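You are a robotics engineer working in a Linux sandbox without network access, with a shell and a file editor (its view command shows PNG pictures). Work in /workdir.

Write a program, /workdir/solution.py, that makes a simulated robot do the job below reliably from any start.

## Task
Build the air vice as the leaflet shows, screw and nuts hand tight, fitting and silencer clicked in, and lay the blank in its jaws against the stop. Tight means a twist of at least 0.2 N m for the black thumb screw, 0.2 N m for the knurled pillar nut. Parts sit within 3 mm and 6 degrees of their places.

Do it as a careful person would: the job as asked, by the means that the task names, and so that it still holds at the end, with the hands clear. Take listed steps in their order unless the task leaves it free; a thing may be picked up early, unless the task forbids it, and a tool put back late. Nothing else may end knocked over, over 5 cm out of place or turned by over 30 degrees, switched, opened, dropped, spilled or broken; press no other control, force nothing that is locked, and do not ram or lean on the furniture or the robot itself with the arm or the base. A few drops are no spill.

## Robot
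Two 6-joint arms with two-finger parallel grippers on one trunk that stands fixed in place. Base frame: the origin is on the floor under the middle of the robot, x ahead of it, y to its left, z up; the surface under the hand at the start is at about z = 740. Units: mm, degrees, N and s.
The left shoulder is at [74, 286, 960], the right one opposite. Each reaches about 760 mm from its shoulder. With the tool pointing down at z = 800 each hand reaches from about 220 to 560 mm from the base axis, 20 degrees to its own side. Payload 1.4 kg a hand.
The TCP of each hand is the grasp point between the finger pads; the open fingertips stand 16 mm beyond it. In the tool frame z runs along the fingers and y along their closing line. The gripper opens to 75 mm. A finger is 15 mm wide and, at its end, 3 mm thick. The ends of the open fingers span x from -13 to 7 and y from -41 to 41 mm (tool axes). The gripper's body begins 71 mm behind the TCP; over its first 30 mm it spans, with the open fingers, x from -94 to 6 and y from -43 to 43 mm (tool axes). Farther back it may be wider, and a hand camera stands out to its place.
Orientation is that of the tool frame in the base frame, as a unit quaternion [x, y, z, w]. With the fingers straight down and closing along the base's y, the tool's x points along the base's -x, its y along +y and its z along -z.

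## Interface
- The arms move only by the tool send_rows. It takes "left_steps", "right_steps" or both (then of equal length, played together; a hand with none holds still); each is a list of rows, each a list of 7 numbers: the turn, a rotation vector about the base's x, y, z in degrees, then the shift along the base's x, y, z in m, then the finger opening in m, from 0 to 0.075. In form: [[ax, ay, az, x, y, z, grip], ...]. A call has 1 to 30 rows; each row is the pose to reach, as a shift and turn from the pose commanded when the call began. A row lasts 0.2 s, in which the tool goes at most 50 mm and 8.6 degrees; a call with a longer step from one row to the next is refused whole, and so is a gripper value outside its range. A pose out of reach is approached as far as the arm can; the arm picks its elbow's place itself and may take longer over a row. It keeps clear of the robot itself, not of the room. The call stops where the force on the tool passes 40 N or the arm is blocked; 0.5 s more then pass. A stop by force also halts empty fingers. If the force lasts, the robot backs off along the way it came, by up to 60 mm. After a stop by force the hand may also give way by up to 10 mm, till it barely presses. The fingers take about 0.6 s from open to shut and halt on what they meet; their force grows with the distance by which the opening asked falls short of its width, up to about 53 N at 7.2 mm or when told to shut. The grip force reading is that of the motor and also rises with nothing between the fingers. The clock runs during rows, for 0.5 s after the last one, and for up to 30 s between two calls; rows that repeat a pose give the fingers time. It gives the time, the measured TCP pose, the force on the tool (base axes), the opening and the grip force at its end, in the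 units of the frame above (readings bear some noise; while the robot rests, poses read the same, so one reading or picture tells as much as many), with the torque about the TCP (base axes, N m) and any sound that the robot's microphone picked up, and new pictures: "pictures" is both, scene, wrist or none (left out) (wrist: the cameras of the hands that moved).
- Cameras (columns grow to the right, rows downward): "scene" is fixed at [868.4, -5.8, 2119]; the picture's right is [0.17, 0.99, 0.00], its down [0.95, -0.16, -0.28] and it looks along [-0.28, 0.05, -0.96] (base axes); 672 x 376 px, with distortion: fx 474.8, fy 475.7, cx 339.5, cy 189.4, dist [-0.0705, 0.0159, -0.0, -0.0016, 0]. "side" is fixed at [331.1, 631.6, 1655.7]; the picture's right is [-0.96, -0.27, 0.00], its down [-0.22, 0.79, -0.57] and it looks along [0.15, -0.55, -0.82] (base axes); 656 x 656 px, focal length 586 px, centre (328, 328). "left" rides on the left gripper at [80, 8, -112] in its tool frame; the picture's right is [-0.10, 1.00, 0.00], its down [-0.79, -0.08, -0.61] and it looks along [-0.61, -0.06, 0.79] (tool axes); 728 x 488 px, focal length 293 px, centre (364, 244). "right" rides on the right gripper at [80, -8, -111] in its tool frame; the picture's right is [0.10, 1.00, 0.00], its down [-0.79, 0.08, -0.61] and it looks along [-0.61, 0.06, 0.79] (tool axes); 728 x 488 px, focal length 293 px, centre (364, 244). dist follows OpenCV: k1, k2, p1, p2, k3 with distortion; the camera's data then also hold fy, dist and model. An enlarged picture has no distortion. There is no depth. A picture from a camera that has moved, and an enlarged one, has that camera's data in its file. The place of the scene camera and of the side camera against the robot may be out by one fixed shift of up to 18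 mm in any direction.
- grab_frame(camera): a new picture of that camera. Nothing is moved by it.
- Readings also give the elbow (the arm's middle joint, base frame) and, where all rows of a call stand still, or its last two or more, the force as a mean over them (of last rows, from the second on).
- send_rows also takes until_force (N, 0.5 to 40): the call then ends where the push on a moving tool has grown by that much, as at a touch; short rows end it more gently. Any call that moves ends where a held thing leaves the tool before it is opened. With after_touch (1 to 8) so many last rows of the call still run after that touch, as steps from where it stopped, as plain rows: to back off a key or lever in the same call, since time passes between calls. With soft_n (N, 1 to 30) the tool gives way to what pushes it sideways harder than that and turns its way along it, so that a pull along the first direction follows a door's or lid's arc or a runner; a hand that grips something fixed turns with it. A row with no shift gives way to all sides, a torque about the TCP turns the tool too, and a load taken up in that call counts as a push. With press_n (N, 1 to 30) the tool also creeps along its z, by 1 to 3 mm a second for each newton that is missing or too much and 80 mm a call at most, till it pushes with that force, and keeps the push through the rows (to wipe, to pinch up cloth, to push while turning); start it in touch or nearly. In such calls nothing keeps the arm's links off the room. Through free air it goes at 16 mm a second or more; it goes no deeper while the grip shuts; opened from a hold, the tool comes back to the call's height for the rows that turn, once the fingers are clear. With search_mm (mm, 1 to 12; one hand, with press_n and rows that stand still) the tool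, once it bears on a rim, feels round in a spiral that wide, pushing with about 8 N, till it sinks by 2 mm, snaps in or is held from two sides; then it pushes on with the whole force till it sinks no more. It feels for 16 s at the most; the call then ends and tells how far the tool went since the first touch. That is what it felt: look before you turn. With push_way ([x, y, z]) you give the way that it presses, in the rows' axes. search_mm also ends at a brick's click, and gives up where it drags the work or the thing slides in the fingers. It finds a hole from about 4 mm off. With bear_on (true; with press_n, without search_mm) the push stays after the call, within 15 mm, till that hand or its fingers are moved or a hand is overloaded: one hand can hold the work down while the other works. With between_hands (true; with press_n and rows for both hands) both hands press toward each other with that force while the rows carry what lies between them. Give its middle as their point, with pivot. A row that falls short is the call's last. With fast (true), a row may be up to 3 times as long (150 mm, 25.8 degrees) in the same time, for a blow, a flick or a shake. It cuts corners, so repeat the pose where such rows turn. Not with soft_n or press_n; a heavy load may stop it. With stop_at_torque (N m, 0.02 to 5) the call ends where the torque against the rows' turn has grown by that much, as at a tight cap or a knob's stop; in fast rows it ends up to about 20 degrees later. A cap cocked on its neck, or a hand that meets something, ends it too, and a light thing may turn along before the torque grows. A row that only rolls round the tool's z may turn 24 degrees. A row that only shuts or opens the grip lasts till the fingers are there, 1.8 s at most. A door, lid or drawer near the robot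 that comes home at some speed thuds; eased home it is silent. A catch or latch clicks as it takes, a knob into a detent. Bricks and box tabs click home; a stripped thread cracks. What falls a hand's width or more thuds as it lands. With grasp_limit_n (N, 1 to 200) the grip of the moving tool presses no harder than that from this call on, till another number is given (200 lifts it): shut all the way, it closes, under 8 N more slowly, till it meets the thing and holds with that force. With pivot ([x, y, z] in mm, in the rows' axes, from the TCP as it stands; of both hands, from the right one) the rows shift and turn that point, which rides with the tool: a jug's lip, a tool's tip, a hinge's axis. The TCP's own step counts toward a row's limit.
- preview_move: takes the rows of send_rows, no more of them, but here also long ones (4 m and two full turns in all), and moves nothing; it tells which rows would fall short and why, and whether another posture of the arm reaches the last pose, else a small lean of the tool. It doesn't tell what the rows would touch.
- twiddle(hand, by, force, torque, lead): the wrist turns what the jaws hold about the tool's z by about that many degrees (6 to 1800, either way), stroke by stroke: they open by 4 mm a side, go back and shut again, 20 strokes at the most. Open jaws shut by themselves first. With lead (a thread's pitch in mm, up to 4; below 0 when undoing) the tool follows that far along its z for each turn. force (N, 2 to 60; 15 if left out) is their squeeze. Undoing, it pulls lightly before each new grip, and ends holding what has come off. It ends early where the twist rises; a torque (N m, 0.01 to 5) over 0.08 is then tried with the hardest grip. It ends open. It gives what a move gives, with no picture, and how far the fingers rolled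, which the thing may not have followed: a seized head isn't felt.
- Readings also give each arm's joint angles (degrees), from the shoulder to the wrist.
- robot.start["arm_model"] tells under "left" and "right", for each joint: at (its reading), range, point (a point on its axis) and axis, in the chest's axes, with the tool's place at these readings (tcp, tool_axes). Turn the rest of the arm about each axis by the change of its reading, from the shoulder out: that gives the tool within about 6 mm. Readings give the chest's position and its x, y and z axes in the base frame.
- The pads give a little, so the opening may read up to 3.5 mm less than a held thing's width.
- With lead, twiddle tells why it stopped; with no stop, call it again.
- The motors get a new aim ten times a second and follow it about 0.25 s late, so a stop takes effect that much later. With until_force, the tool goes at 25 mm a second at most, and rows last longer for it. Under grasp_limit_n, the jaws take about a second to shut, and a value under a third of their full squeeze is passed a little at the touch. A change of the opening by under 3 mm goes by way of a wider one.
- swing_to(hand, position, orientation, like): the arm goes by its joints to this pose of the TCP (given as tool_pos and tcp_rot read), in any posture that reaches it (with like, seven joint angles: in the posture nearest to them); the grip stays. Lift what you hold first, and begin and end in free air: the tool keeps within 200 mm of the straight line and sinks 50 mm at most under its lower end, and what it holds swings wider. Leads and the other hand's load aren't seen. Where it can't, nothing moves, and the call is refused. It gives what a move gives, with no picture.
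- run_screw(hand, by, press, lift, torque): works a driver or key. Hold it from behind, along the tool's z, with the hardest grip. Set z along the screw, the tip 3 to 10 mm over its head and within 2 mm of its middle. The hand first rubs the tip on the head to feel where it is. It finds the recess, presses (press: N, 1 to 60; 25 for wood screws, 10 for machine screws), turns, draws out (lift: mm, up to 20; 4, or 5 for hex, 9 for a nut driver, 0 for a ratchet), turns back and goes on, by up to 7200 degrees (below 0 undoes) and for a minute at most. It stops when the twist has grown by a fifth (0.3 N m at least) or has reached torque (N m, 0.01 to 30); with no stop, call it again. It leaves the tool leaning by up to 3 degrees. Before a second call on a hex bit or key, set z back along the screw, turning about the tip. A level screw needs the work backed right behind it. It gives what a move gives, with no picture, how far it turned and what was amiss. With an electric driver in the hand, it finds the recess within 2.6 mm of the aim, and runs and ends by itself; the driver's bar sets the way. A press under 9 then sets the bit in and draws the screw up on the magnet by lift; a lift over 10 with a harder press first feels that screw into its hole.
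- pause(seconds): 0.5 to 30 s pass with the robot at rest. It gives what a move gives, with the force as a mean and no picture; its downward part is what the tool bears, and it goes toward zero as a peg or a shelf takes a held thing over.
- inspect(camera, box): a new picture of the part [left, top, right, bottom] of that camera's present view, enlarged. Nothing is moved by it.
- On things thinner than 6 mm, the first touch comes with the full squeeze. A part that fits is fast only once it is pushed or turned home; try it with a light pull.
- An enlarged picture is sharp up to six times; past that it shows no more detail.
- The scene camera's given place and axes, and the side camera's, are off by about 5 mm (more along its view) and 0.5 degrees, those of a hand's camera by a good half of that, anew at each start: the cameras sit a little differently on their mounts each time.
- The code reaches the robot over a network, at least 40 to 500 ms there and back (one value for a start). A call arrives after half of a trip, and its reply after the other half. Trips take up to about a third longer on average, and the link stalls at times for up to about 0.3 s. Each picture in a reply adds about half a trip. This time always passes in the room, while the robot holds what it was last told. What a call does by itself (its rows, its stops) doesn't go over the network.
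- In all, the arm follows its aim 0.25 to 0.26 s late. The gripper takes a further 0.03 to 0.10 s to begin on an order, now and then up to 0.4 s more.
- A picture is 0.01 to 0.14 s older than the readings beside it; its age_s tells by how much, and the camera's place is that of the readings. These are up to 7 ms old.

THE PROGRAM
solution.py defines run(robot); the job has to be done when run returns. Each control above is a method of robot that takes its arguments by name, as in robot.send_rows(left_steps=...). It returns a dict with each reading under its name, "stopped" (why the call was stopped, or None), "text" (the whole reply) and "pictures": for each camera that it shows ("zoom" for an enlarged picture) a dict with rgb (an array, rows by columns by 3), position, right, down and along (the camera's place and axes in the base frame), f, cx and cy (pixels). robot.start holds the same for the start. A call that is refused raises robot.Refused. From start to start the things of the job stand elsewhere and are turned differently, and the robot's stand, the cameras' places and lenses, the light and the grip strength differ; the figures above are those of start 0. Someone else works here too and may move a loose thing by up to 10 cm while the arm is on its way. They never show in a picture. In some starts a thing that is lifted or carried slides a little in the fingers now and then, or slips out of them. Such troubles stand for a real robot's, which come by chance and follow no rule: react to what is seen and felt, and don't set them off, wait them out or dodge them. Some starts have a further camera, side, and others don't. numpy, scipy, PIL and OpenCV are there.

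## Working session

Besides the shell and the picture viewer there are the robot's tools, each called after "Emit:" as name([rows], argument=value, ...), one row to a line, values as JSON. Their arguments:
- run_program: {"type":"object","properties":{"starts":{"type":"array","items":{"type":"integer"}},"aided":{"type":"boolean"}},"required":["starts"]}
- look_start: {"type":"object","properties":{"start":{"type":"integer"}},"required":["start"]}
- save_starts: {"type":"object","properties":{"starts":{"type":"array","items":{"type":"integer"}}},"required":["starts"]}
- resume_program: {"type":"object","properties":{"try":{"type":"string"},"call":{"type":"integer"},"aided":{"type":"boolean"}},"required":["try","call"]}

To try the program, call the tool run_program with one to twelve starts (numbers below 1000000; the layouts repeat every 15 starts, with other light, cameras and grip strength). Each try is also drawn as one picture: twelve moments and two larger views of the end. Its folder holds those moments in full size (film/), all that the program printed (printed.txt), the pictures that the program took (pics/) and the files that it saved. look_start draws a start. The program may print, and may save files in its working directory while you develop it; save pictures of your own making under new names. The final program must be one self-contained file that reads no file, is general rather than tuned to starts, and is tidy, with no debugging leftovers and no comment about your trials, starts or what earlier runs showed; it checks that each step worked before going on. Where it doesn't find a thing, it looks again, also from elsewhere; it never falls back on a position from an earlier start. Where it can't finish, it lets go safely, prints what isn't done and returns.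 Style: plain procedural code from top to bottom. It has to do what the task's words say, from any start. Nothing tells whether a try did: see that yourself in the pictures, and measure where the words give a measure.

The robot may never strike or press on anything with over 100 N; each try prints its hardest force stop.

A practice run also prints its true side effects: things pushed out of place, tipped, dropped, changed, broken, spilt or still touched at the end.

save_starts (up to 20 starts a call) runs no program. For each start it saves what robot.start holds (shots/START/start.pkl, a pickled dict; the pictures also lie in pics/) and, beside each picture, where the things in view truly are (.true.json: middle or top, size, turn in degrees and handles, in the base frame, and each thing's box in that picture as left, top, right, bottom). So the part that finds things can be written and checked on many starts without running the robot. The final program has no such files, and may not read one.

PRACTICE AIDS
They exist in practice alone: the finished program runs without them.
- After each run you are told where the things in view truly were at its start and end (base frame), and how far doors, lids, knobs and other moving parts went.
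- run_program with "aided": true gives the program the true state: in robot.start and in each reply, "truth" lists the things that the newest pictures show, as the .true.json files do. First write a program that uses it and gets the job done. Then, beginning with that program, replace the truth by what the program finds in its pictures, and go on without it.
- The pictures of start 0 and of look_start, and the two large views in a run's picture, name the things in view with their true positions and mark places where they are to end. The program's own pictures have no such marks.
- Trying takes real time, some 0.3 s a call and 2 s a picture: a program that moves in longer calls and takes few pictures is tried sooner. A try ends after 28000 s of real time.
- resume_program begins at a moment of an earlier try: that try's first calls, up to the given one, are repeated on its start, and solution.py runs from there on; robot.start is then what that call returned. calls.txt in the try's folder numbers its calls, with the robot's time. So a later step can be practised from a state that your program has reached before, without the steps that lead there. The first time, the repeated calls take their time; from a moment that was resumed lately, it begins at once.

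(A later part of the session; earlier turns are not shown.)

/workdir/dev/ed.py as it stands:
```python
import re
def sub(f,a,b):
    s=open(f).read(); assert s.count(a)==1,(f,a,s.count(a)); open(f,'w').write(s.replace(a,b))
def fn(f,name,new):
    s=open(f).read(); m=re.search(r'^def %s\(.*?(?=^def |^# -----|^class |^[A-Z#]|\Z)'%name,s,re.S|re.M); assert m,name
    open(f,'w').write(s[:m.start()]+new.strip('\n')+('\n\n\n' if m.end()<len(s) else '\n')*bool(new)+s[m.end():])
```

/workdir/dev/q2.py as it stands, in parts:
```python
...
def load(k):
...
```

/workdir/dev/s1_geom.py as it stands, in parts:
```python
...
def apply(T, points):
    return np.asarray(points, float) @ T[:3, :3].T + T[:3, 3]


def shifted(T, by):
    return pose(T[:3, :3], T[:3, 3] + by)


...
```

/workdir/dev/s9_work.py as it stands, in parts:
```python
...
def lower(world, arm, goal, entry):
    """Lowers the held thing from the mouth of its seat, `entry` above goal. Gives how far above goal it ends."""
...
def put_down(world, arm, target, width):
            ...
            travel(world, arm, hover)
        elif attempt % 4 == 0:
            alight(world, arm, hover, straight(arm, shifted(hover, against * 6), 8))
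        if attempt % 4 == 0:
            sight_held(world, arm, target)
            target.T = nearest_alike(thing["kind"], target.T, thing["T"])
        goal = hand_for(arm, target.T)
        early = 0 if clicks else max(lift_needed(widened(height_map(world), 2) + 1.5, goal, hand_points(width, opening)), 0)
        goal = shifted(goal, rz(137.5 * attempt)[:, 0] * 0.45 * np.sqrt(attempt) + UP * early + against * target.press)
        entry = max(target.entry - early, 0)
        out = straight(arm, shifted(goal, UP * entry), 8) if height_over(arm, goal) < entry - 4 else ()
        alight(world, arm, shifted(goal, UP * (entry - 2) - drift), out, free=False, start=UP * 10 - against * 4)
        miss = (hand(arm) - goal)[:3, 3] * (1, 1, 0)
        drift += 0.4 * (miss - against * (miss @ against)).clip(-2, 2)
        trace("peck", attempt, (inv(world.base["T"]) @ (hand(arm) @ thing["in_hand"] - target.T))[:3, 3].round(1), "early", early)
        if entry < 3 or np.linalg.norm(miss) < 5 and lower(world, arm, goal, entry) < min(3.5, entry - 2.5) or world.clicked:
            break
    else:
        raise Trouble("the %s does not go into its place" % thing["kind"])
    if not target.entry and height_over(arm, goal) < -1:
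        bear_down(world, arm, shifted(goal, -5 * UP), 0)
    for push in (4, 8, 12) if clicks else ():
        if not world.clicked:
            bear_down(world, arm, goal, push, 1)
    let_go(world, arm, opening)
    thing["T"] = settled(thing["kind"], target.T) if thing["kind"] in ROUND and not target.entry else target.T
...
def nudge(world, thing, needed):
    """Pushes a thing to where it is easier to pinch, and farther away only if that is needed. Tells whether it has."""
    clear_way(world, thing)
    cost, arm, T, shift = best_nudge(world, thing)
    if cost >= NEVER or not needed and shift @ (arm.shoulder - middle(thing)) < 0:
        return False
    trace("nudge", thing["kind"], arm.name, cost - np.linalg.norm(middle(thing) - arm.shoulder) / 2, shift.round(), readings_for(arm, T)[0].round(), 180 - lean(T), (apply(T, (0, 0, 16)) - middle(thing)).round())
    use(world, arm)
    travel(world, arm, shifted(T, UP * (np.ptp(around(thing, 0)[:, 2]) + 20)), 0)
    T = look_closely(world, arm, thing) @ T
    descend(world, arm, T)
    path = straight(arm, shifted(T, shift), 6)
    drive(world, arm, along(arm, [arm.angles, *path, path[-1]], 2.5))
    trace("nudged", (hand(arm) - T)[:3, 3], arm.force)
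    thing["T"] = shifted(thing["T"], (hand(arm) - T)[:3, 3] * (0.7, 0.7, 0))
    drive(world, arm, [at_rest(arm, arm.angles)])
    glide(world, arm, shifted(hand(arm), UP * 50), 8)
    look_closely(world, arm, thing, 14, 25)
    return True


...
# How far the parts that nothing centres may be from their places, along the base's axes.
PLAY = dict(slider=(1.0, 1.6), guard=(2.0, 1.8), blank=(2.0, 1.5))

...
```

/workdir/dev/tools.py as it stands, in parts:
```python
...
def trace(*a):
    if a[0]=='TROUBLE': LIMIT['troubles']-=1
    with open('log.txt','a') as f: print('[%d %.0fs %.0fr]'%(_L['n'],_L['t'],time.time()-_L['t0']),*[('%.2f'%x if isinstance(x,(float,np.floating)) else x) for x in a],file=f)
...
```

```bash
cd /workdir/dev; cat s4_arm.py; python3 z3.py 047_start27 247 255; python3 z3.py 047_start27 274 286; cat z3.py; python3 -c "
import pickle
s=pickle.load(open('../runs/047_start27/ck/start.pkl','rb'))
m=s['arm_model']['left']
print(m.keys() if isinstance(m,dict) else len(m))
for j in m['joints']: print(j)
"
```

```text
# ---------------------------------------------------------------- the arms' geometry

LIMITS = np.array([[-125, -60, 20, -85, -80, -115], [125, 112, 165, 85, 80, 115]], float)
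FRICTION = np.array([0.45, 1.5, 1.1, 1.05, 0.75, 0.6])  # degrees by which each joint trails its command
DRAG = np.array([0, 0, 0, 0.5, 0.5, 0.5])  # rows by which the wrist's joints lag behind the others
STIFFNESS = np.array([80, 80, 80, 10, 10, 10]) * 1000 * np.radians(1) ** 2  # N mm per square degree
WRIST = np.array([-44.0, 0.0, -166.3])
OFFSET, UPPER_ARM, FOREARM, CROOK, WRIST_LINK = 20.0, 264.0, 252.24, 13.76, 74.0
SPAN, OPEN = 514.0, 75.0
PAD = np.array([0.0, 0.0, 10.0])  # the point of the tool frame that pinches
FLEX = 0.45  # mm that the arm bends, unseen by its motors, for each newton of push


def tool_pose(arm, angles):
    """The tool's pose at these joint angles, and its twist for a degree of each joint."""
    links = ((0, 0, 0), (OFFSET, 0, 0), (0, 0, UPPER_ARM), ry(-CROOK) @ (0, 0, FOREARM), (0, 0, WRIST_LINK), (0, 0, 0))
    T, axes, points = pose(p=arm.shoulder), [], []
    for link, axis, angle in zip(links, (2, 1, 1, 1, 0, 2), np.radians(angles)):
        T = T @ pose(rot(np.eye(3)[axis] * angle), link)
        axes.append(T[:3, axis])
        points.append(T[:3, 3])
    T = T @ pose(p=-WRIST)
    return T, np.radians(np.vstack([np.cross(axes, T[:3, 3] - points).T, np.transpose(axes)]))


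def joint_angles(arm, T):
    """The joint angles for one tool pose or a stack of them, and by how much (mm) the arm is too short."""
    R = T[..., :3, :3]
    x, y, z = np.moveaxis(R @ WRIST + T[..., :3, 3] - arm.shoulder, -1, 0)
    swing = np.arctan2(y, x)
    c, s = np.cos(swing)[..., None], np.sin(swing)[..., None]
    outward, sideways = c * R[..., 0, :] + s * R[..., 1, :], c * R[..., 1, :] - s * R[..., 0, :]
    pitch = np.arctan2(outward[..., 2], R[..., 2, 2]) % (2 * np.pi)
    out, up = np.hypot(x, y) - OFFSET - WRIST_LINK * np.sin(pitch), z - WRIST_LINK * np.cos(pitch)
    span = np.clip(np.hypot(out, up), 20, SPAN)
    elbow = np.arccos((span ** 2 - UPPER_ARM ** 2 - FOREARM ** 2) / (2 * UPPER_ARM * FOREARM))
    shoulder = np.arctan2(out, up) - np.arctan2(FOREARM * np.sin(elbow), UPPER_ARM + FOREARM * np.cos(elbow))
    elbow = elbow + np.radians(CROOK)
    angles = [swing, shoulder, elbow, pitch - shoulder - elbow, -np.arcsin(np.clip(sideways[..., 2], -1, 1)),
              np.arctan2(sideways[..., 0], sideways[..., 1])]
    return np.degrees(np.stack(angles, -1)), np.hypot(out, up) - SPAN


def make_arm(name, side):
    """An arm. Its error, which the hand camera measures, is a shift, six joint offsets and a sag."""
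    return SimpleNamespace(
        name=name, side=side, shoulder=np.array([60.0, 300 * side, 960]), camera=None, local=np.eye(4),
        error=np.r_[np.zeros(9), 0.3], doubt=np.diag(np.square([18, 18, 3, 0.8, 0.8, 0.8, 2.2, 1.8, 2.8, 0.3])),
        angles=None, sent=None, grip=OPEN, opening=OPEN, held=None, load=np.zeros(6), trim=np.zeros(6), parked=False,
        failures=[])


def sag(angles):
    """How much the arm's weight bends each joint, relatively."""
    upper, fore, wrist = np.moveaxis(np.sin(np.radians(np.cumsum(angles[..., 1:4], -1) - (0, CROOK, 0))), -1, 0)
    return np.stack([0 * upper, upper + 0.6 * fore + 0.2 * wrist, 1.5 * fore + 0.45 * wrist, wrist, 0 * upper, 0 * upper], -1)


def bearing(arm, point):
    """The direction from the arm's shoulder to a point, in degrees."""
    return np.degrees(np.arctan2(*(point - arm.shoulder)[1::-1]))


def stretch(angles):
    """How far the arm is stretched beyond the postures in which its readings can be relied on: 0, or up to 3."""
    return np.maximum(66 - angles[..., 2], 0) / 12


def hand(arm, angles=None):
    """Where the tool truly is at these joint readings, or at the present ones."""
    angles = arm.angles if angles is None else angles
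    return arm.local @ shifted(tool_pose(arm, angles + arm.error[3:9] + arm.error[9] * sag(angles))[0], arm.error[:3])


def readings_for(arm, T):
    """The joint readings that put the tool at a pose or a stack of them, and the room left to the arm's limits."""
    T = pose(p=-arm.error[:3]) @ inv(arm.local) @ T
    angles, short = joint_angles(arm, T)
    angles = angles - arm.error[3:9]
    angles = angles - arm.error[9] * sag(angles)
    room = np.minimum(np.minimum(angles - LIMITS[0], LIMITS[1] - angles).min(-1), -short)
    return np.clip(angles, *LIMITS), room
247 20.3s q -11 83 34 4 5 -92 | q-cmd -0.0 -0.2 -1.4 0.8 -0.1 -0.2 | pad 780.7 102.8 791.8 | F -16 3 2 | M 0.01 -0.06 0.03 | op 0.0
249 4.1s q -11 93 26 1 6 -92 | q-cmd -0.1 0.6 -0.3 -0.9 -0.0 -0.2 | pad 781.8 102.1 748.6 | F 12 -3 -2 | M 0.15 0.23 -0.01 | op 0.0
250 2.6s q -11 80 55 -10 6 -91 | q-cmd -0.0 1.5 -2.1 -0.9 0.7 0.0 | pad 738.1 112.7 722.1 | F 13 -2 -3 | M 0.02 0.10 -0.02 | op 0.0
251 1.0s q -11 80 53 -14 6 -91 | q-cmd -0.1 -1.0 -1.8 -4.0 0.1 -0.3 | pad 758.5 107.9 757.4 | F 6 -1 2 | M 0.10 0.10 0.04 | op 0.0
252 2.5s q -11 73 58 -11 6 -91 | q-cmd 0.0 0.8 1.3 -0.7 0.1 -0.1 | pad 751.5 109.4 787.9 | F -6 0 -0 | M 0.02 -0.02 0.03 | op 0.0
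254 18.5s q -11 82 35 12 5 -76 | q-cmd -0.0 0.2 3.2 -1.2 -0.1 0.2 | pad 750.6 108.2 759.3 | F 7 -2 -3 | M 0.02 0.07 0.01 | op 0.0
274 6.3s q -11 77 42 7 5 -91 | q-cmd 0.1 -0.5 -0.0 0.2 0.2 0.2 | pad 758.9 107.6 786.1 | F -13 2 2 | M 0.00 -0.03 0.00 | op 0.0
276 3.7s q -11 84 38 4 5 -91 | q-cmd -0.1 0.1 -0.8 -0.2 -0.2 0.0 | pad 762.4 105.6 755.5 | F 4 -1 1 | M 0.00 0.06 0.02 | op 0.0
277 2.8s q -11 73 62 -10 6 -91 | q-cmd -0.1 -0.8 -1.2 -4.3 0.5 -0.4 | pad 731.8 115.2 755.6 | F 7 -1 0 | M 0.05 -0.08 -0.06 | op 0.0
278 1.0s q -11 73 62 -10 6 -91 | q-cmd -0.0 -0.3 -0.1 -0.1 0.1 0.0 | pad 732.3 114.7 757.2 | F 6 -1 -1 | M 0.07 0.09 0.02 | op 0.0
279 2.6s q -11 67 64 -5 6 -91 | q-cmd -0.1 0.9 0.9 -0.3 0.1 0.0 | pad 725.5 115.4 788.9 | F -2 0 -2 | M -0.03 0.02 0.00 | op 0.0
281 12.7s q -15 75 36 28 3 -3 | q-cmd -0.1 1.0 0.7 0.5 0.0 0.1 | pad 695.3 124.5 774.0 | F 12 -4 -2 | M 0.04 0.05 0.02 | op 75.0
283 4.1s q -15 80 32 24 2 -4 | q-cmd 0.0 0.3 -1.1 0.0 -0.1 0.3 | pad 711.1 122.2 755.4 | F 4 -1 -1 | M -0.01 0.09 0.00 | op 49.0
284 1.7s q -15 79 32 24 3 -4 | q-cmd 0.0 0.2 -0.7 -0.4 0.0 0.3 | pad 711.5 122.1 754.9 | F 14 -4 -1 | M 0.11 0.22 0.05 | op 35.0
285 1.8s q -15 78 31 25 3 -4 | q-cmd 0.0 0.2 -0.1 -0.4 0.1 0.0 | pad 718.1 120.7 781.5 | F -11 2 -1 | M -0.08 -0.10 0.06 | op 35.0
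286 6.6s q -39 36 113 -8 -23 -35 | q-cmd 0.0 -0.2 -0.2 0.4 -0.7 0.9 | pad 468.2 49.3 774.4 | F 1 -0 -1 | M -0.02 0.00 0.01 | op 35.0
from z1 import *
run=sys.argv[1]; T={int(l.split()[0]):float(l.split()[1]) for l in open(f'../runs/{run}/calls.txt')}
for n in range(int(sys.argv[2]),int(sys.argv[3])+1):
    if not os.path.exists(f'../runs/{run}/ck/{n}.pkl'): continue
    w=state(run,n); a=[a for a in w.arms if not a.parked][0]; q,short=joint_angles(a,a.sent)
    f=lambda v,d=1:' '.join('%.*f'%(d,x) for x in v)
    print(n,'%.1fs'%(T[n]-T[n-1]),'q',f(a.angles,0),'| q-cmd',f(a.angles-q),'| pad',f(apply(hand(a),PAD*.6)),'| F',f(a.force,0),'| M',f(a.moment,2),'| op',a.opening)
dict_keys(['at', 'range', 'point', 'axis', 'slides', 'tcp', 'tool_axes'])Traceback (most recent call last):
  File "<string>", line 6, in <module>
    for j in m['joints']: print(j)
             ~^^^^^^^^^^
KeyError: 'joints'
```

```bash
cd /workdir/dev; python3 - <<'E'
from ed import *
sub('s9_work.py','''path[-1]], 2.5))
    trace("nudged"''','''path[-1]], 2.5 * (apply(T, PAD)[2] < TABLE + 20)))
    trace("nudged"''')
sub('s9_work.py','''        if entry < 3 or np.linalg.norm(miss) < 5 and lower(world, arm, goal, entry) < min(3.5, entry - 2.5) or world.clicked:
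            break
''','''        if entry < 3:
            placed = not target.final or np.linalg.norm(miss + spiral) < 1.2 + attempt / 5
        else:
            placed = np.linalg.norm(miss) < 5 and lower(world, arm, goal, entry) < min(3.5, entry - 2.5)
        if placed or world.clicked:
            break
''')
sub('s9_work.py','''        goal = shifted(goal, rz(137.5 * attempt)[:, 0] * 0.45 * np.sqrt(attempt) + UP * early + against * target.press)
        entry = max(target.entry - early, 0)
''','''        entry, spiral = max(target.entry - early, 0), rz(137.5 * attempt)[:, 0] * 0.45 * np.sqrt(attempt)
        goal = shifted(goal, spiral + UP * early + against * target.press)
''')
sub('s9_work.py','guard=(2.0, 1.8)','guard=(1.7, 1.8)')
E
cd ..; grep -h -B8 "HOME? guard" runs/04[0167]*/log.txt | grep "peck\|HOME" | cut -d']' -f2- | cut -c1-70 | paste - - | head -20; grep -rn -i "guard" start0/pics/*.json | head -3; python3 - <<'E'
import json,glob
for f in glob.glob('/workdir/shots/0/pics/*.true.json')[:1]:
    j=json.load(open(f)); print(j.keys()); print([t for t in j['things'] if 'guard' in t['name']]); print({k:v for k,v in j.items() if k!='things'})
E
```

```text
 peck 0 [-0.8  0.3 13.9] early 1.91	 HOME? guard 0.87 283 [-0.81 -0.5   0.03  0.    1.21 -0.39]
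 peck 0 [ 0.3  0.5 14. ] early 7.16	 HOME? guard 0.99 68 [-0.85 -1.11  0.22 -0.04 -0.51  0.6 ]
 peck 0 [-0.  -1.  13.6] early 2.86	 HOME? guard 0.91 271 [-1.31 -1.64 -0.59  0.05  0.28  0.02]
 peck 0 [-0.7  1.3 14.5] early 1.86	 HOME? guard 0.84 288 [-0.79 -0.11 -0.28 -0.1   0.35  0.02]
 HOME? guard 0.98 101 [-0.57 -0.84 -0.68  0.14  0.84 -0.46]	 peck 0 [ 0.5 -0.1 14.6] early 1.71
 HOME? guard 0.80 290 [ 0.38 -0.07 -0.25  0.13  0.41  0.18]	 peck 0 [-0.5 -0.1 12.2] early 0
 HOME? guard 0.86 208 [-2.01  0.12 -0.04 -0.13 -0.55  0.23]	 HOME? guard 0.92 229 [-1.77  0.13 -0.14 -0.2   1.3  -0.11]
 peck 0 [-0.2 -0.5 14.1] early 12.54	 HOME? guard 0.00 0 [-0.  0.  0.  0.  0.  0.]
 HOME? guard 0.00 0 [-0.  0.  0.  0.  0.  0.]	 HOME? guard 0.65 150 [-1.38 -0.11 -1.62 -0.37  4.09  1.64]
 peck 0 [-1.  -0.7 12.4] early 9.61	 HOME? guard 0.74 264 [-0.96 -1.56 -0.19  0.02  0.03  0.96]
 peck 0 [ 0.3  0.6 14.5] early 15.52	 HOME? guard 0.89 201 [ 1.55  1.13 -0.52  0.2   0.01 -0.09]
 HOME? guard 0.91 126 [-0.06 -0.35 -0.49  0.29  1.93 -0.49]	 peck 0 [-0.6  1.  13.1] early 2.83
 HOME? guard 0.82 272 [-1.32 -1.58 -0.12 -0.1   0.4  -0.3 ]	 peck 0 [-1.7  0.2 16.2] early 16.90
 HOME? guard 0.93 299 [-1.52 -1.42  0.65 -1.    0.15  0.21]	 peck 0 [ 2.4  2.4 16.3] early 16.08
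 HOME? guard 0.93 237 [-0.36 -1.52  7.1  18.09 -0.19 -0.62]	 peck 0 [ 1.4  0.8 16. ] early 15.18
 HOME? guard 0.96 240 [-1.34  0.18 -0.08 -0.52  0.07  0.17]	 peck 0 [ 1.2 -1.  13.3] early 7.17
 HOME? guard 0.98 74 [-0.42 -0.03  0.19 -0.17 -0.52  1.08]	
dict_keys(['time_s', 'things'])
[{'name': 'rod guard', 'centre': [572.0, -204.0, 758.0], 'size': [33.0, 51.0, 37.0], 'yaw': -74.0, 'tilt': 0, 'foot_top_z': [740.0, 777.0], 'box': [314, 214, 339, 238]}]
{'time_s': 0.0}
```

View /workdir/runs/047_start18/film.png

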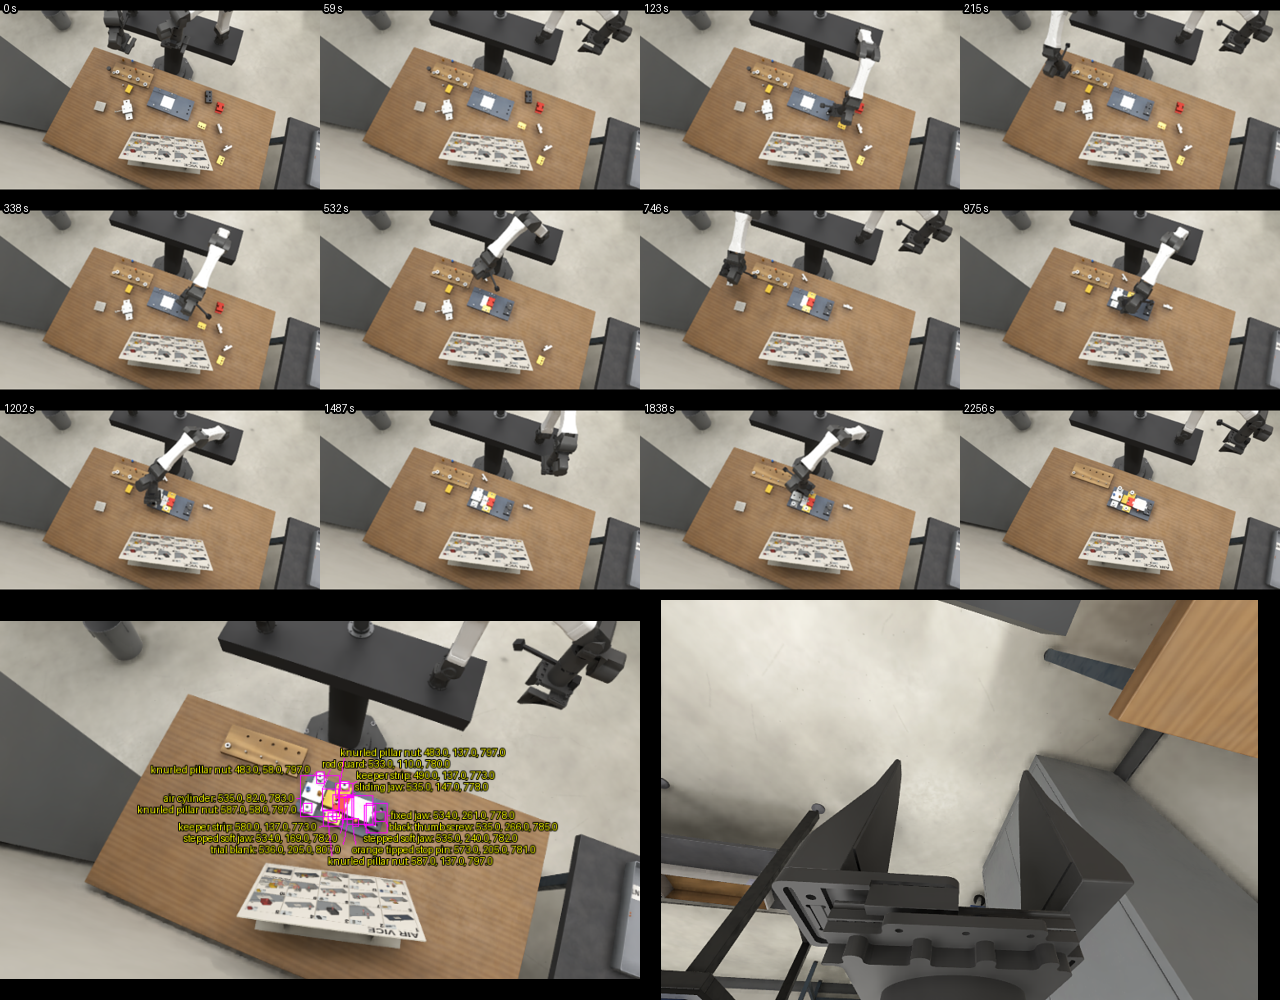

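View /workdir/v/leaf.png

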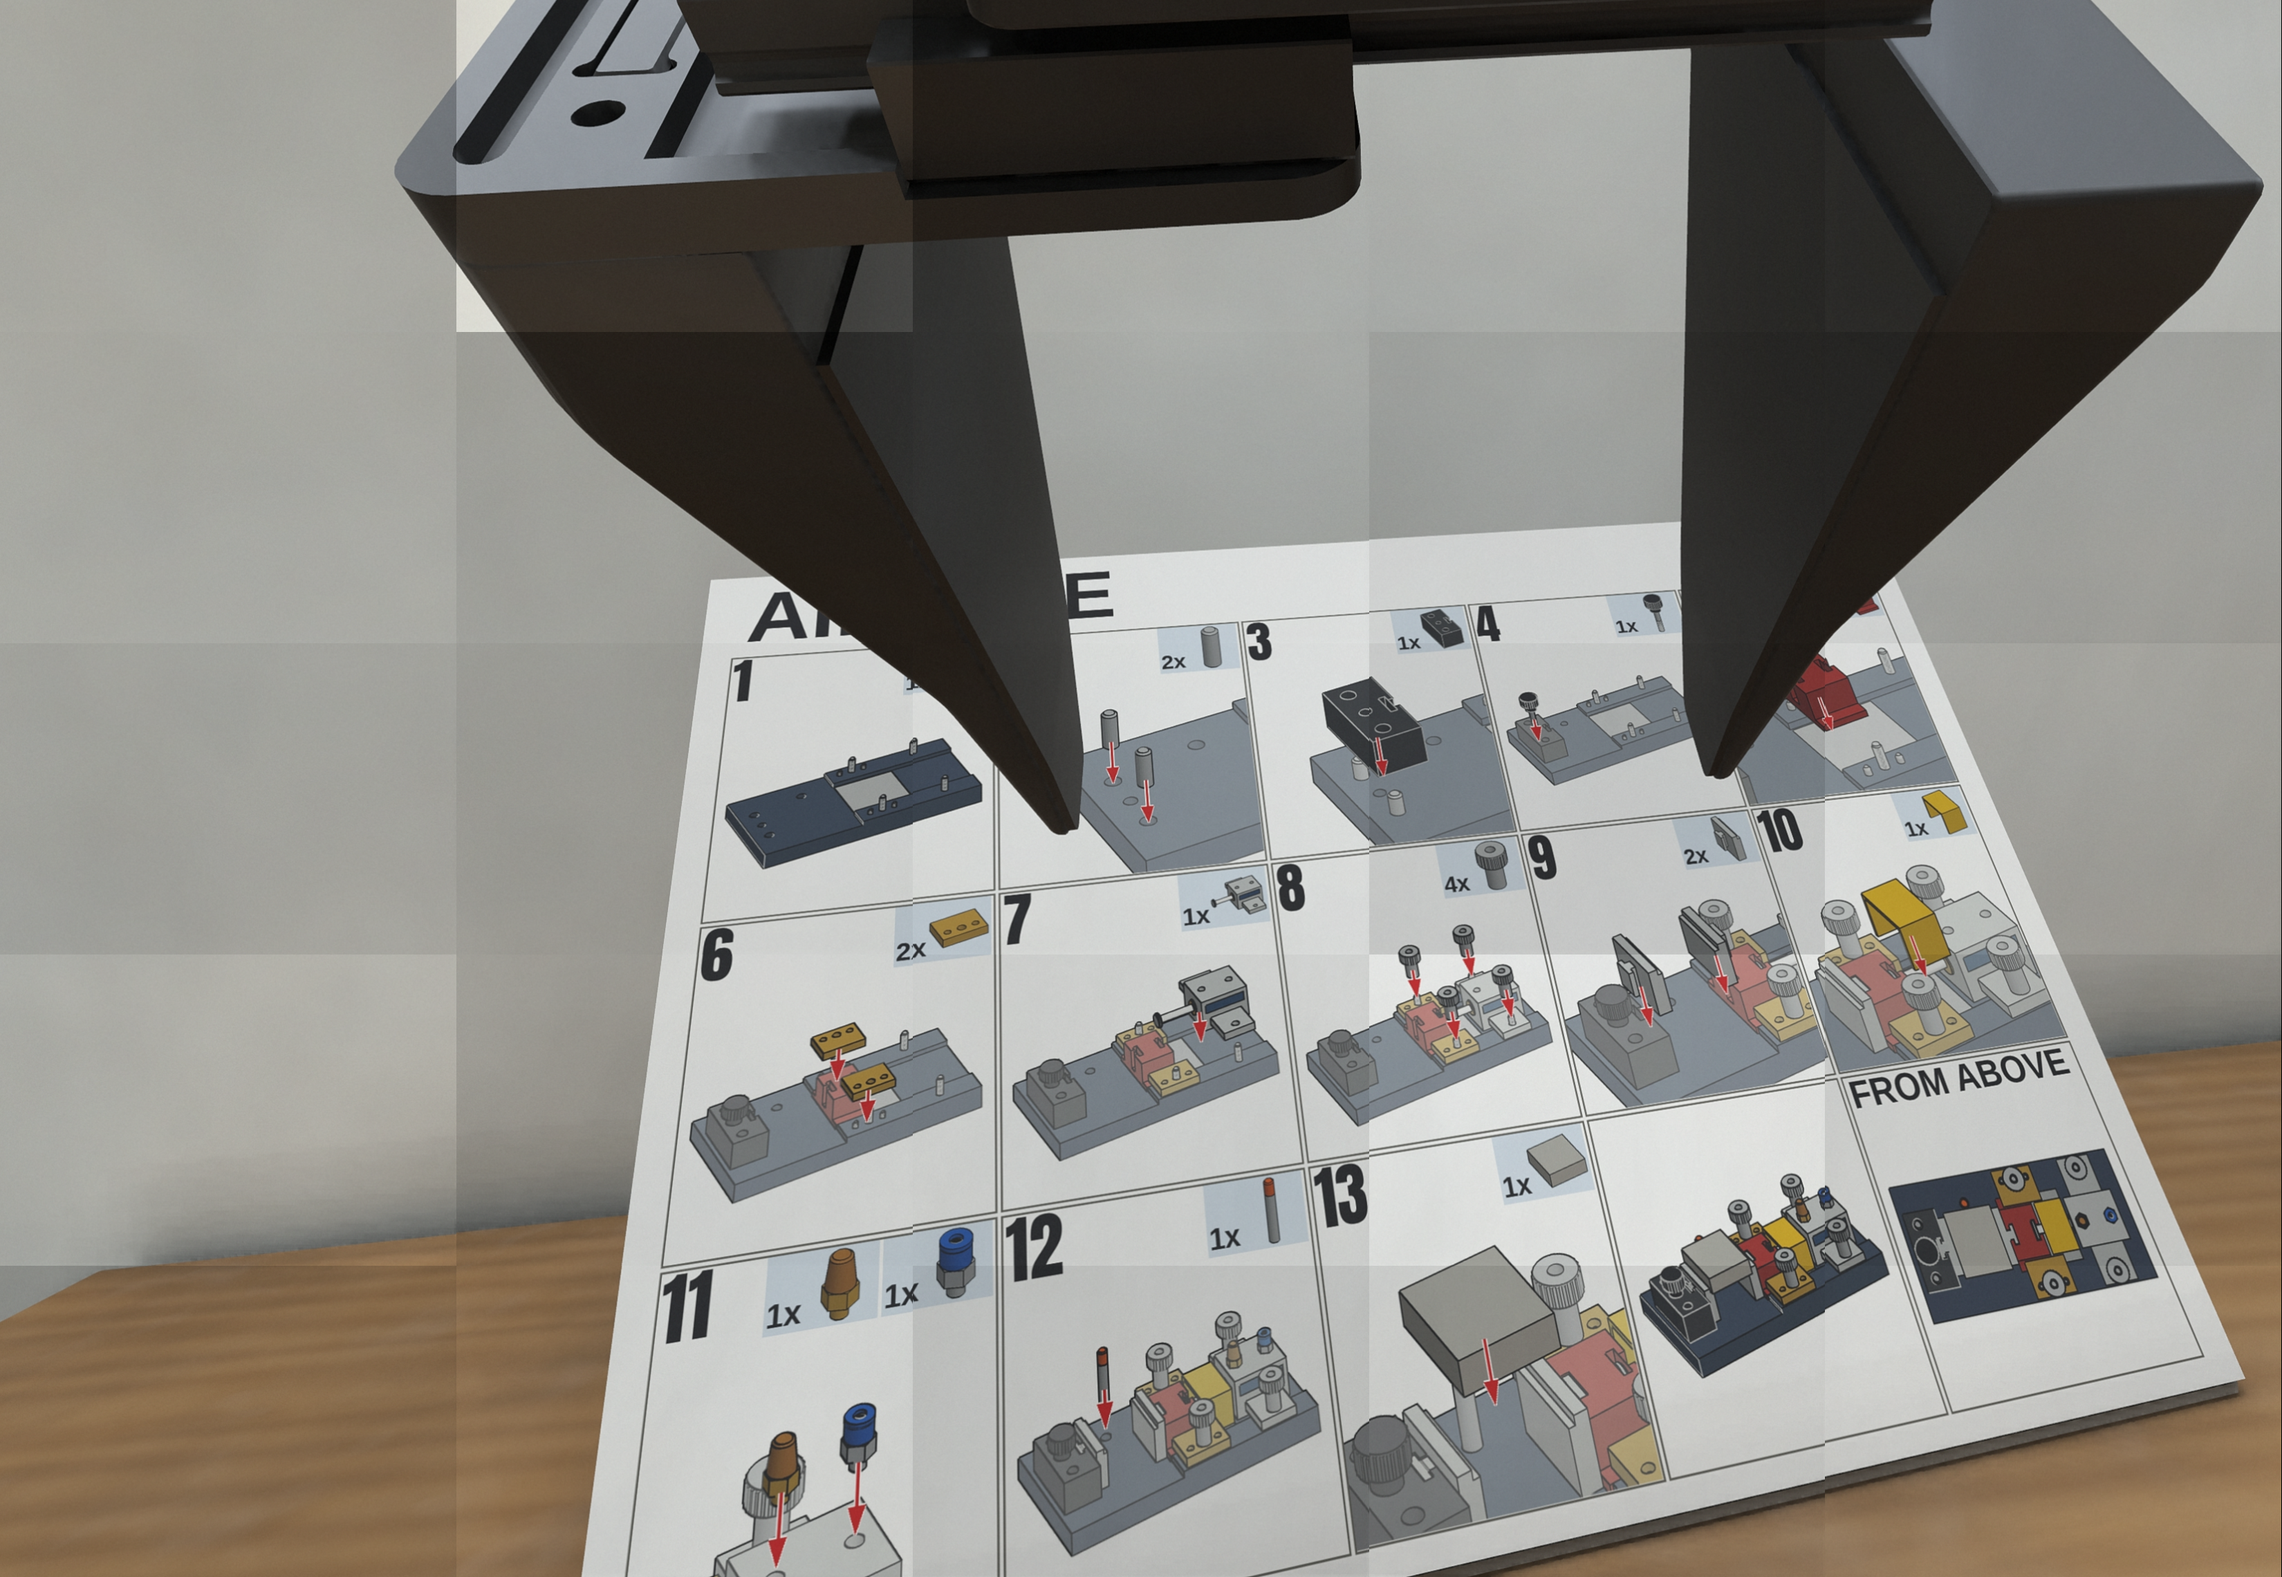

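```bash
cd /workdir; python3 - <<'E'
import cv2,numpy as np
im=cv2.imread('v/leaf.png'); k=3300/2310
src=np.float32([(1911,1201),(2130,1163),(2184,1293),(1957,1339)])*k
s=5;dst=np.float32([(20,20),(20+270*s,20),(20+270*s,20+130*s),(20,20+130*s)])
o=cv2.warpPerspective(im,cv2.getPerspectiveTransform(src,dst),(270*s+40,130*s+40),flags=cv2.INTER_CUBIC)
for x in (-17.2,22.8,26.1,58.9,62.2,122.2,-130,-92): u=int(20+(x+135)*s); cv2.line(o,(u,255),(u,290),(0,255,0),1)
for y in (32.6,-31.4): v=int(20+(65-y)*s); cv2.line(o,(330,v),(380,v),(0,255,0),1)
cv2.imwrite('v/m.png',o[120:570])
E
```

```text
(no output)
```

View /workdir/v/m.png

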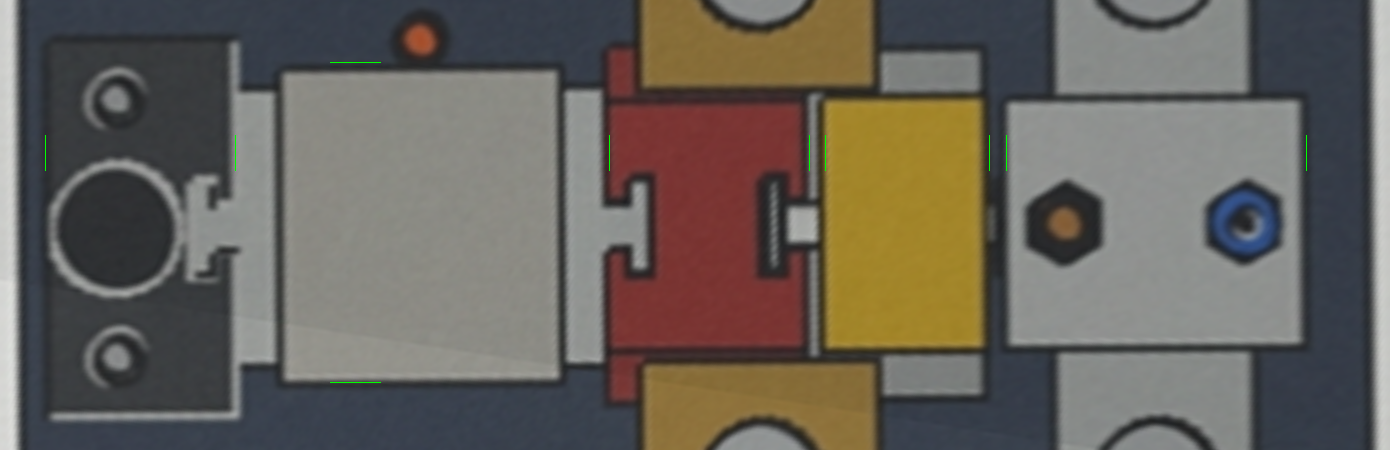

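Emit:
run_program(starts=[28,52,64,15])

```text
start 28: the program ran to its end; ended at 2450 s after 836 calls; force stops 0; side effects: none; picture: runs/048_start28/film.png
truly, at the start (base frame, mm): short dowel pin middle [375.0, 158.0, 755.0], turned -24.0 degrees; short dowel pin middle [374.0, 34.0, 755.0], turned -61.0 degrees; fixed jaw middle [408.0, 303.0, 756.0], turned -108.0 degrees; sliding jaw middle [528.0, 454.0, 756.0], turned 4.0 degrees; keeper strip middle [658.0, 470.0, 745.0], turned -170.0 degrees; stepped soft jaw middle [578.0, 321.0, 760.0], turned 112.0 degrees; keeper strip middle [659.0, 294.0, 745.0], turned 141.0 degrees; stepped soft jaw middle [580.0, 571.0, 760.0], turned -10.0 degrees; air cylinder middle [598.0, -91.0, 761.0], turned 124.0 degrees; rod guard middle [751.0, 41.0, 758.0], turned 44.0 degrees; orange tipped stop pin middle [407.0, -133.0, 777.0], turned -90.0 degrees; trial blank middle [751.0, -179.0, 750.0], turned 121.0 degrees; black thumb screw middle [489.0, -316.0, 773.0], turned -58.0 degrees; knurled pillar nut middle [467.0, -56.0, 774.0], turned -95.0 degrees; knurled pillar nut middle [463.0, -97.0, 774.0], turned -90.0 degrees; knurled pillar nut middle [463.0, -151.0, 774.0], turned -90.0 degrees
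truly, at the end (base frame, mm): short dowel pin middle [561.0, 266.0, 763.0], turned -25.0 degrees; short dowel pin middle [509.0, 266.0, 763.0], turned 37.0 degrees; fixed jaw middle [535.0, 261.0, 778.0], turned -90.0 degrees; sliding jaw middle [535.0, 147.0, 778.0], turned -90.0 degrees; keeper strip middle [579.0, 137.0, 773.0], turned -90.0 degrees; stepped soft jaw middle [535.0, 240.0, 782.0], turned -90.0 degrees; keeper strip middle [490.0, 137.0, 773.0], turned 90.0 degrees; stepped soft jaw middle [535.0, 169.0, 782.0], turned 91.0 degrees; air cylinder middle [534.0, 82.0, 783.0], turned -90.0 degrees; rod guard middle [533.0, 109.0, 780.0], turned -91.0 degrees; orange tipped stop pin middle [573.0, 205.0, 781.0], turned 10.0 degrees; trial blank middle [534.0, 205.0, 807.0], turned -180.0 degrees; black thumb screw middle [535.0, 266.0, 785.0], turned 151.0 degrees; knurled pillar nut middle [587.0, 137.0, 797.0], turned -56.0 degrees; knurled pillar nut middle [587.0, 58.0, 797.0], turned -122.0 degrees; knurled pillar nut middle [483.0, 137.0, 797.0], turned -28.0 degrees
While fitting the keeper strip: the keeper is not where it was.
The vice is built and the blank is in its jaws.

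start 52: the program ran to its end; ended at 2637 s after 1053 calls; force stops 0; side effects: none; picture: runs/048_start52/film.png
truly, at the start (base frame, mm): short dowel pin middle [375.0, 31.0, 755.0], turned -47.0 degrees; short dowel pin middle [380.0, 75.0, 755.0], turned -31.0 degrees; fixed jaw middle [414.0, 368.0, 756.0], turned -166.0 degrees; sliding jaw middle [416.0, 483.0, 756.0], turned 81.0 degrees; keeper strip middle [678.0, 294.0, 745.0], turned -31.0 degrees; stepped soft jaw middle [591.0, 324.0, 760.0], turned -142.0 degrees; keeper strip middle [646.0, 102.0, 745.0], turned 125.0 degrees; stepped soft jaw middle [565.0, 434.0, 760.0], turned 20.0 degrees; air cylinder middle [599.0, -125.0, 761.0], turned -98.0 degrees; rod guard middle [668.0, 3.0, 758.0], turned -123.0 degrees; orange tipped stop pin middle [407.0, -183.0, 777.0], turned -90.0 degrees; trial blank middle [553.0, -300.0, 750.0], turned 15.0 degrees; black thumb screw middle [517.0, -388.0, 773.0], turned -85.0 degrees; knurled pillar nut middle [463.0, -93.0, 774.0], turned -90.0 degrees; knurled pillar nut middle [463.0, -147.0, 774.0], turned -90.0 degrees; knurled pillar nut middle [463.0, -201.0, 774.0], turned -90.0 degrees
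truly, at the end (base frame, mm): short dowel pin middle [561.0, 216.0, 763.0], turned 42.0 degrees; short dowel pin middle [509.0, 216.0, 763.0], turned -151.0 degrees; fixed jaw middle [535.0, 211.0, 778.0], turned -90.0 degrees; sliding jaw middle [535.0, 97.0, 778.0], turned -91.0 degrees; keeper strip middle [580.0, 88.0, 773.0], turned -90.0 degrees; stepped soft jaw middle [536.0, 119.0, 782.0], turned 90.0 degrees; keeper strip middle [490.0, 87.0, 773.0], turned 90.0 degrees; stepped soft jaw middle [535.0, 191.0, 782.0], turned -90.0 degrees; air cylinder middle [535.0, 32.0, 783.0], turned -90.0 degrees; rod guard middle [536.0, 57.0, 780.0], turned -90.0 degrees; orange tipped stop pin middle [573.0, 155.0, 781.0], turned -95.0 degrees; trial blank middle [536.0, 155.0, 807.0], turned 0.0 degrees; black thumb screw middle [535.0, 216.0, 785.0], turned -107.0 degrees; knurled pillar nut middle [587.0, 87.0, 797.0], turned -121.0 degrees; knurled pillar nut middle [483.0, 8.0, 797.0], turned 166.0 degrees; knurled pillar nut middle [587.0, 8.0, 797.0], turned -22.0 degrees
While fitting the sliding jaw: the fingers have landed on something beside the slider.
While fitting the keeper strip: stopped in row 16 (left hand): the held thing left the tool; the commanded pose is now the measured one.
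While fitting the pillar nut: stopped in row 11 (left hand): the held thing left the tool; the commanded pose is now the measured one.
While fitting the pillar nut: the nut is not to be seen at its place.
While fitting the pillar nut: the nut is not to be seen at its place.
The vice is built and the blank is in its jaws.

start 64: the program ran to its end; ended at 2825 s after 1090 calls; force stops 0; side effects: none; picture: runs/048_start64/film.png
truly, at the start (base frame, mm): short dowel pin middle [442.0, 180.0, 755.0], turned -12.0 degrees; short dowel pin middle [412.0, -280.0, 755.0], turned 172.0 degrees; fixed jaw middle [452.0, 259.0, 756.0], turned -88.0 degrees; sliding jaw middle [544.0, 388.0, 756.0], turned 28.0 degrees; keeper strip middle [715.0, 261.0, 745.0], turned -96.0 degrees; stepped soft jaw middle [578.0, 296.0, 760.0], turned 76.0 degrees; keeper strip middle [775.0, 366.0, 745.0], turned -97.0 degrees; stepped soft jaw middle [480.0, 537.0, 760.0], turned -108.0 degrees; air cylinder middle [673.0, -136.0, 761.0], turned -62.0 degrees; rod guard middle [753.0, 59.0, 758.0], turned -149.0 degrees; orange tipped stop pin middle [457.0, -183.0, 777.0], turned -90.0 degrees; trial blank middle [651.0, -322.0, 750.0], turned -144.0 degrees; black thumb screw middle [572.0, -314.0, 773.0], turned -153.0 degrees; knurled pillar nut middle [453.0, -96.0, 774.0], turned -46.0 degrees; knurled pillar nut middle [496.0, -155.0, 774.0], turned -90.0 degrees; knurled pillar nut middle [457.0, -224.0, 774.0], turned -147.0 degrees
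truly, at the end (base frame, mm): short dowel pin middle [611.0, 216.0, 763.0], turned 57.0 degrees; short dowel pin middle [559.0, 216.0, 763.0], turned -120.0 degrees; fixed jaw middle [585.0, 211.0, 778.0], turned -90.0 degrees; sliding jaw middle [584.0, 97.0, 778.0], turned 90.0 degrees; keeper strip middle [630.0, 87.0, 773.0], turned -89.0 degrees; stepped soft jaw middle [584.0, 118.0, 782.0], turned 90.0 degrees; keeper strip middle [539.0, 87.0, 773.0], turned 90.0 degrees; stepped soft jaw middle [585.0, 190.0, 782.0], turned -91.0 degrees; air cylinder middle [585.0, 32.0, 783.0], turned -90.0 degrees; rod guard middle [784.0, 0.0, 758.0], turned -151.0 degrees; orange tipped stop pin middle [457.0, -183.0, 777.0], turned -90.0 degrees; trial blank middle [651.0, -322.0, 750.0], turned -144.0 degrees; black thumb screw middle [585.0, 216.0, 785.0], turned -127.0 degrees; knurled pillar nut middle [637.0, 87.0, 797.0], turned -78.0 degrees; knurled pillar nut middle [637.0, 8.0, 797.0], turned -93.0 degrees; knurled pillar nut middle [533.0, 8.0, 797.0], turned -153.0 degrees
While fitting the keeper strip: stopped in row 5 (left hand): the held thing left the tool; the commanded pose is now the measured one.
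While fitting the rod guard: the guard is out of reach.
While fitting the rod guard: the guard is out of reach.
While fitting the rod guard: the guard is out of reach.
While fitting the rod guard: the guard is out of reach.
While fitting the rod guard: the guard is out of reach.
While fitting the rod guard: the guard is out of reach.
While fitting the rod guard: the guard is out of reach.
While fitting the rod guard: the guard is out of reach.
While fitting the rod guard: the guard is out of reach.
Not done: rod guard, silencer, fitting, stop pin, blank

start 15: the program ran to its end; ended at 2247 s after 868 calls; force stops 0; side effects: none; picture: runs/048_start15/film.png
truly, at the start (base frame, mm): short dowel pin middle [357.0, 159.0, 755.0], turned -155.0 degrees; short dowel pin middle [409.0, -347.0, 755.0], turned -2.0 degrees; fixed jaw middle [532.0, 367.0, 756.0], turned -94.0 degrees; sliding jaw middle [423.0, 464.0, 756.0], turned 27.0 degrees; keeper strip middle [719.0, 88.0, 745.0], turned -103.0 degrees; stepped soft jaw middle [542.0, 437.0, 760.0], turned 138.0 degrees; keeper strip middle [665.0, 305.0, 745.0], turned 150.0 degrees; stepped soft jaw middle [604.0, 498.0, 760.0], turned 176.0 degrees; air cylinder middle [592.0, -68.0, 761.0], turned -96.0 degrees; rod guard middle [572.0, -204.0, 758.0], turned -74.0 degrees; orange tipped stop pin middle [407.0, -133.0, 777.0], turned -90.0 degrees; trial blank middle [737.0, -74.0, 750.0], turned 75.0 degrees; black thumb screw middle [546.0, -319.0, 773.0], turned 86.0 degrees; knurled pillar nut middle [463.0, -43.0, 774.0], turned -90.0 degrees; knurled pillar nut middle [463.0, -97.0, 774.0], turned -90.0 degrees; knurled pillar nut middle [463.0, -151.0, 774.0], turned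 -90.0 degrees
truly, at the end (base frame, mm): short dowel pin middle [561.0, 266.0, 763.0], turned -101.0 degrees; short dowel pin middle [509.0, 266.0, 763.0], turned -124.0 degrees; fixed jaw middle [535.0, 260.0, 778.0], turned -90.0 degrees; sliding jaw middle [535.0, 148.0, 778.0], turned 90.0 degrees; keeper strip middle [490.0, 137.0, 773.0], turned 90.0 degrees; stepped soft jaw middle [536.0, 240.0, 782.0], turned -90.0 degrees; keeper strip middle [580.0, 138.0, 773.0], turned -92.0 degrees; stepped soft jaw middle [535.0, 169.0, 782.0], turned 90.0 degrees; air cylinder middle [535.0, 83.0, 783.0], turned -90.0 degrees; rod guard middle [535.0, 108.0, 780.0], turned -90.0 degrees; orange tipped stop pin middle [573.0, 205.0, 781.0], turned -74.0 degrees; trial blank middle [537.0, 205.0, 807.0], turned -180.0 degrees; black thumb screw middle [535.0, 266.0, 785.0], turned -114.0 degrees; knurled pillar nut middle [587.0, 137.0, 797.0], turned -71.0 degrees; knurled pillar nut middle [587.0, 58.0, 797.0], turned -82.0 degrees; knurled pillar nut middle [483.0, 58.0, 797.0], turned 143.0 degrees
The vice is built and the blank is in its jaws.
```

```bash
cd /workdir; dev/S 048_start28 048_start52 048_start64 048_start15; grep "guard\|nudged" runs/048_start64/log.txt | sed 's/  */ /g' | cut -c1-150 | head -40
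```

```text
== 048_start28
59 dowel;76 dowel;93 fixed;174 screw;190 slider;192 T keeper is not where it was;238 keeper;265 keeper;293 cylinder;391 nut;510 nut;579 nut;645 nut;662 soft;690 soft;736 guard;756 silencer;775 fitting;792 pin;834 blank;
== 048_start52
53 dowel;69 dowel;85 fixed;169 screw;172 T fingers have landed on something;207 slider;235 keeper;248 T l held thing left tool; comm;281 keeper;301 cylinder;439 nut;445 T l held thing left tool; comm;613 nut;677 nut;685 T nut is not to be seen at its pla;741 T nut is not to be seen at its pla;900 nut;917 soft;935 soft;961 guard;979 silencer;997 fitting;1016 pin;1051 blank;
== 048_start64
69 dowel;86 dowel;103 fixed;225 screw;241 slider;256 T l held thing left tool; comm;288 keeper;335 keeper;356 cylinder;497 nut;650 nut;748 nut;860 nut;877 soft;894 soft;922 T guard is out of reach;949 T guard is out of reach;976 T guard is out of reach;993 T guard is out of reach;1010 T guard is out of reach;1027 T guard is out of reach;1044 T guard is out of reach;1071 T guard is out of reach;1088 T guard is out of reach;
== 048_start15
63 dowel;98 dowel;117 fixed;197 screw;215 slider;242 keeper;293 keeper;313 cylinder;427 nut;536 nut;601 nut;667 nut;684 soft;701 soft;734 guard;765 silencer;802 fitting;818 pin;866 blank;
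[302 783s 981r] nudged [-59.42 4.82 -0.27] [-0.5 -0.1 2.1]
[894 2456s 2353r] nudge guard left 29.78 [ 14. -23. 0.] [-13. 74. 55. -5. 6. -67.] 55.00 [-21. 35. 14.]
[896 2472s 2359r] closely guard 0.94 377 [ 0.37 0.37 -2.54 -0.23 0.62 -0.14]
[898 2479s 2363r] nudged [ 15.23 -22.22 0.43] [ 6.3 -2. 0.7]
[901 2482s 2365r] closely guard 0.93 303 [ 0.07 -0.23 5.86 -0.22 -0.3 -0.15]
[901 2482s 2375r] nudge guard left 36.07 [ 11. -18. 0.] [-13. 79. 46. -6. 33. 67.] 65.00 [-17. 30. 16.]
[903 2498s 2381r] closely guard 0.90 293 [-3.45 -1.46 -1.43 0.26 -0.9 0.29]
[905 2505s 2387r] nudged [ 12.03 -17.08 2.68] [-4.7 1.2 1.9]
[908 2508s 2389r] closely guard 0.93 240 [-0.57 -1.84 0.76 -0.19 0.09 0.42]
[908 2508s 2399r] nudge guard left 40.78 [ 11. -18. 0.] [-14. 81. 45. -14. 35. 64.] 70.00 [-18. 30. 20.]
[910 2521s 2405r] closely guard 0.95 318 [-0.25 0.46 -1.58 0.04 0.08 0. ]
[912 2527s 2408r] nudged [ 12.37 -17.14 1.59] [ 1.3 -0.5 0.6]
[915 2530s 2410r] closely guard 0.94 240 [-2.2 -1.15 1.17 -0.05 0. -0.47]
[915 2530s 2419r] nudge guard left 38.09 [ 11. -18. 0.] [-19. 81. 48. -19. 17. 56.] 70.00 [-18. 30. 20.]
[917 2543s 2425r] closely guard 0.97 181 [ 0.62 0.88 -1.4 0.01 0.05 0.03]
[919 2549s 2429r] nudged [ 11.31 -16.82 4. ] [-13.8 4.9 4.4]
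[922 2553s 2431r] closely guard 0.96 154 [-2.3 0.62 0.97 -0.05 -0.12 -0.63]
[922 2553s 2438r] TROUBLE the guard is out of reach
[939 2576s 2456r] examine ['guard'] [796. -14. 758.] guard 0.82 [783. 7. 755.] 82.64
[939 2576s 2462r] nudge guard left 34.86 [ 10. -19. 0.] [-20. 81. 48. -19. 17. 56.] 70.00 [-16. 31. 21.]
[944 2594s 2470r] closely guard 0.60 309 [ 4.65 15.14 3.7 3.61 -4.72 -1.8 ]
[946 2601s 2473r] nudged [ 10.2 -16.98 0.78] [ 0.9 -0.1 0.5]
[949 2604s 2476r] closely guard 0.84 238 [ 6.96 -14.71 -14.53 13.22 5.11 5.67]
[949 2604s 2479r] TROUBLE the guard is out of reach
[966 2624s 2496r] examine ['guard'] [796. -14. 758.] guard 0.84 [781. 8. 756.] 85.83
[966 2624s 2504r] nudge guard left 41.08 [ 10. -18. 0.] [-19. 82. 44. -18. 17. 56.] 70.00 [-17. 30. 20.]
[971 2644s 2511r] closely guard 0.65 282 [ 14.11 -11.76 -12.78 17.75 4.41 8.91]
[973 2652s 2519r] nudged [ 2.24 -8.97 18.59] [-1.4 0.9 3.2]
[976 2655s 2523r] closely guard 0.70 190 [ 2.27 5.58 -1.22 1.96 1.25 -0.41]
[976 2655s 2526r] TROUBLE the guard is out of reach
[993 2675s 2543r] examine ['guard'] [796. -14. 758.] guard 0.86 [784. 7. 754.] 80.15
[993 2675s 2546r] TROUBLE the guard is out of reach
[1010 2693s 2562r] examine ['guard'] [796. -14. 758.] guard 0.88 [781. 6. 757.] 0.99
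[1010 2693s 2569r] TROUBLE the guard is out of reach
[1027 2717s 2588r] examine ['guard'] [796. -14. 758.] guard 0.83 [781. 7. 757.] 86.52
[1027 2717s 2595r] TROUBLE the guard is out of reach
[1044 2739s 2614r] examine ['guard'] [796. -14. 758.] guard 0.85 [781. 4. 757.] 0.92
[1044 2739s 2621r] TROUBLE the guard is out of reach
[1061 2762s 2641r] examine ['guard'] [796. -14. 758.] guard 0.86 [781. 5. 757.] 1.01
[1061 2762s 2648r] nudge guard left 41.02 [ 9. -19. 0.] [-19. 83. 43. -17. 17. 56.] 70.00 [-15. 31. 20.]
```

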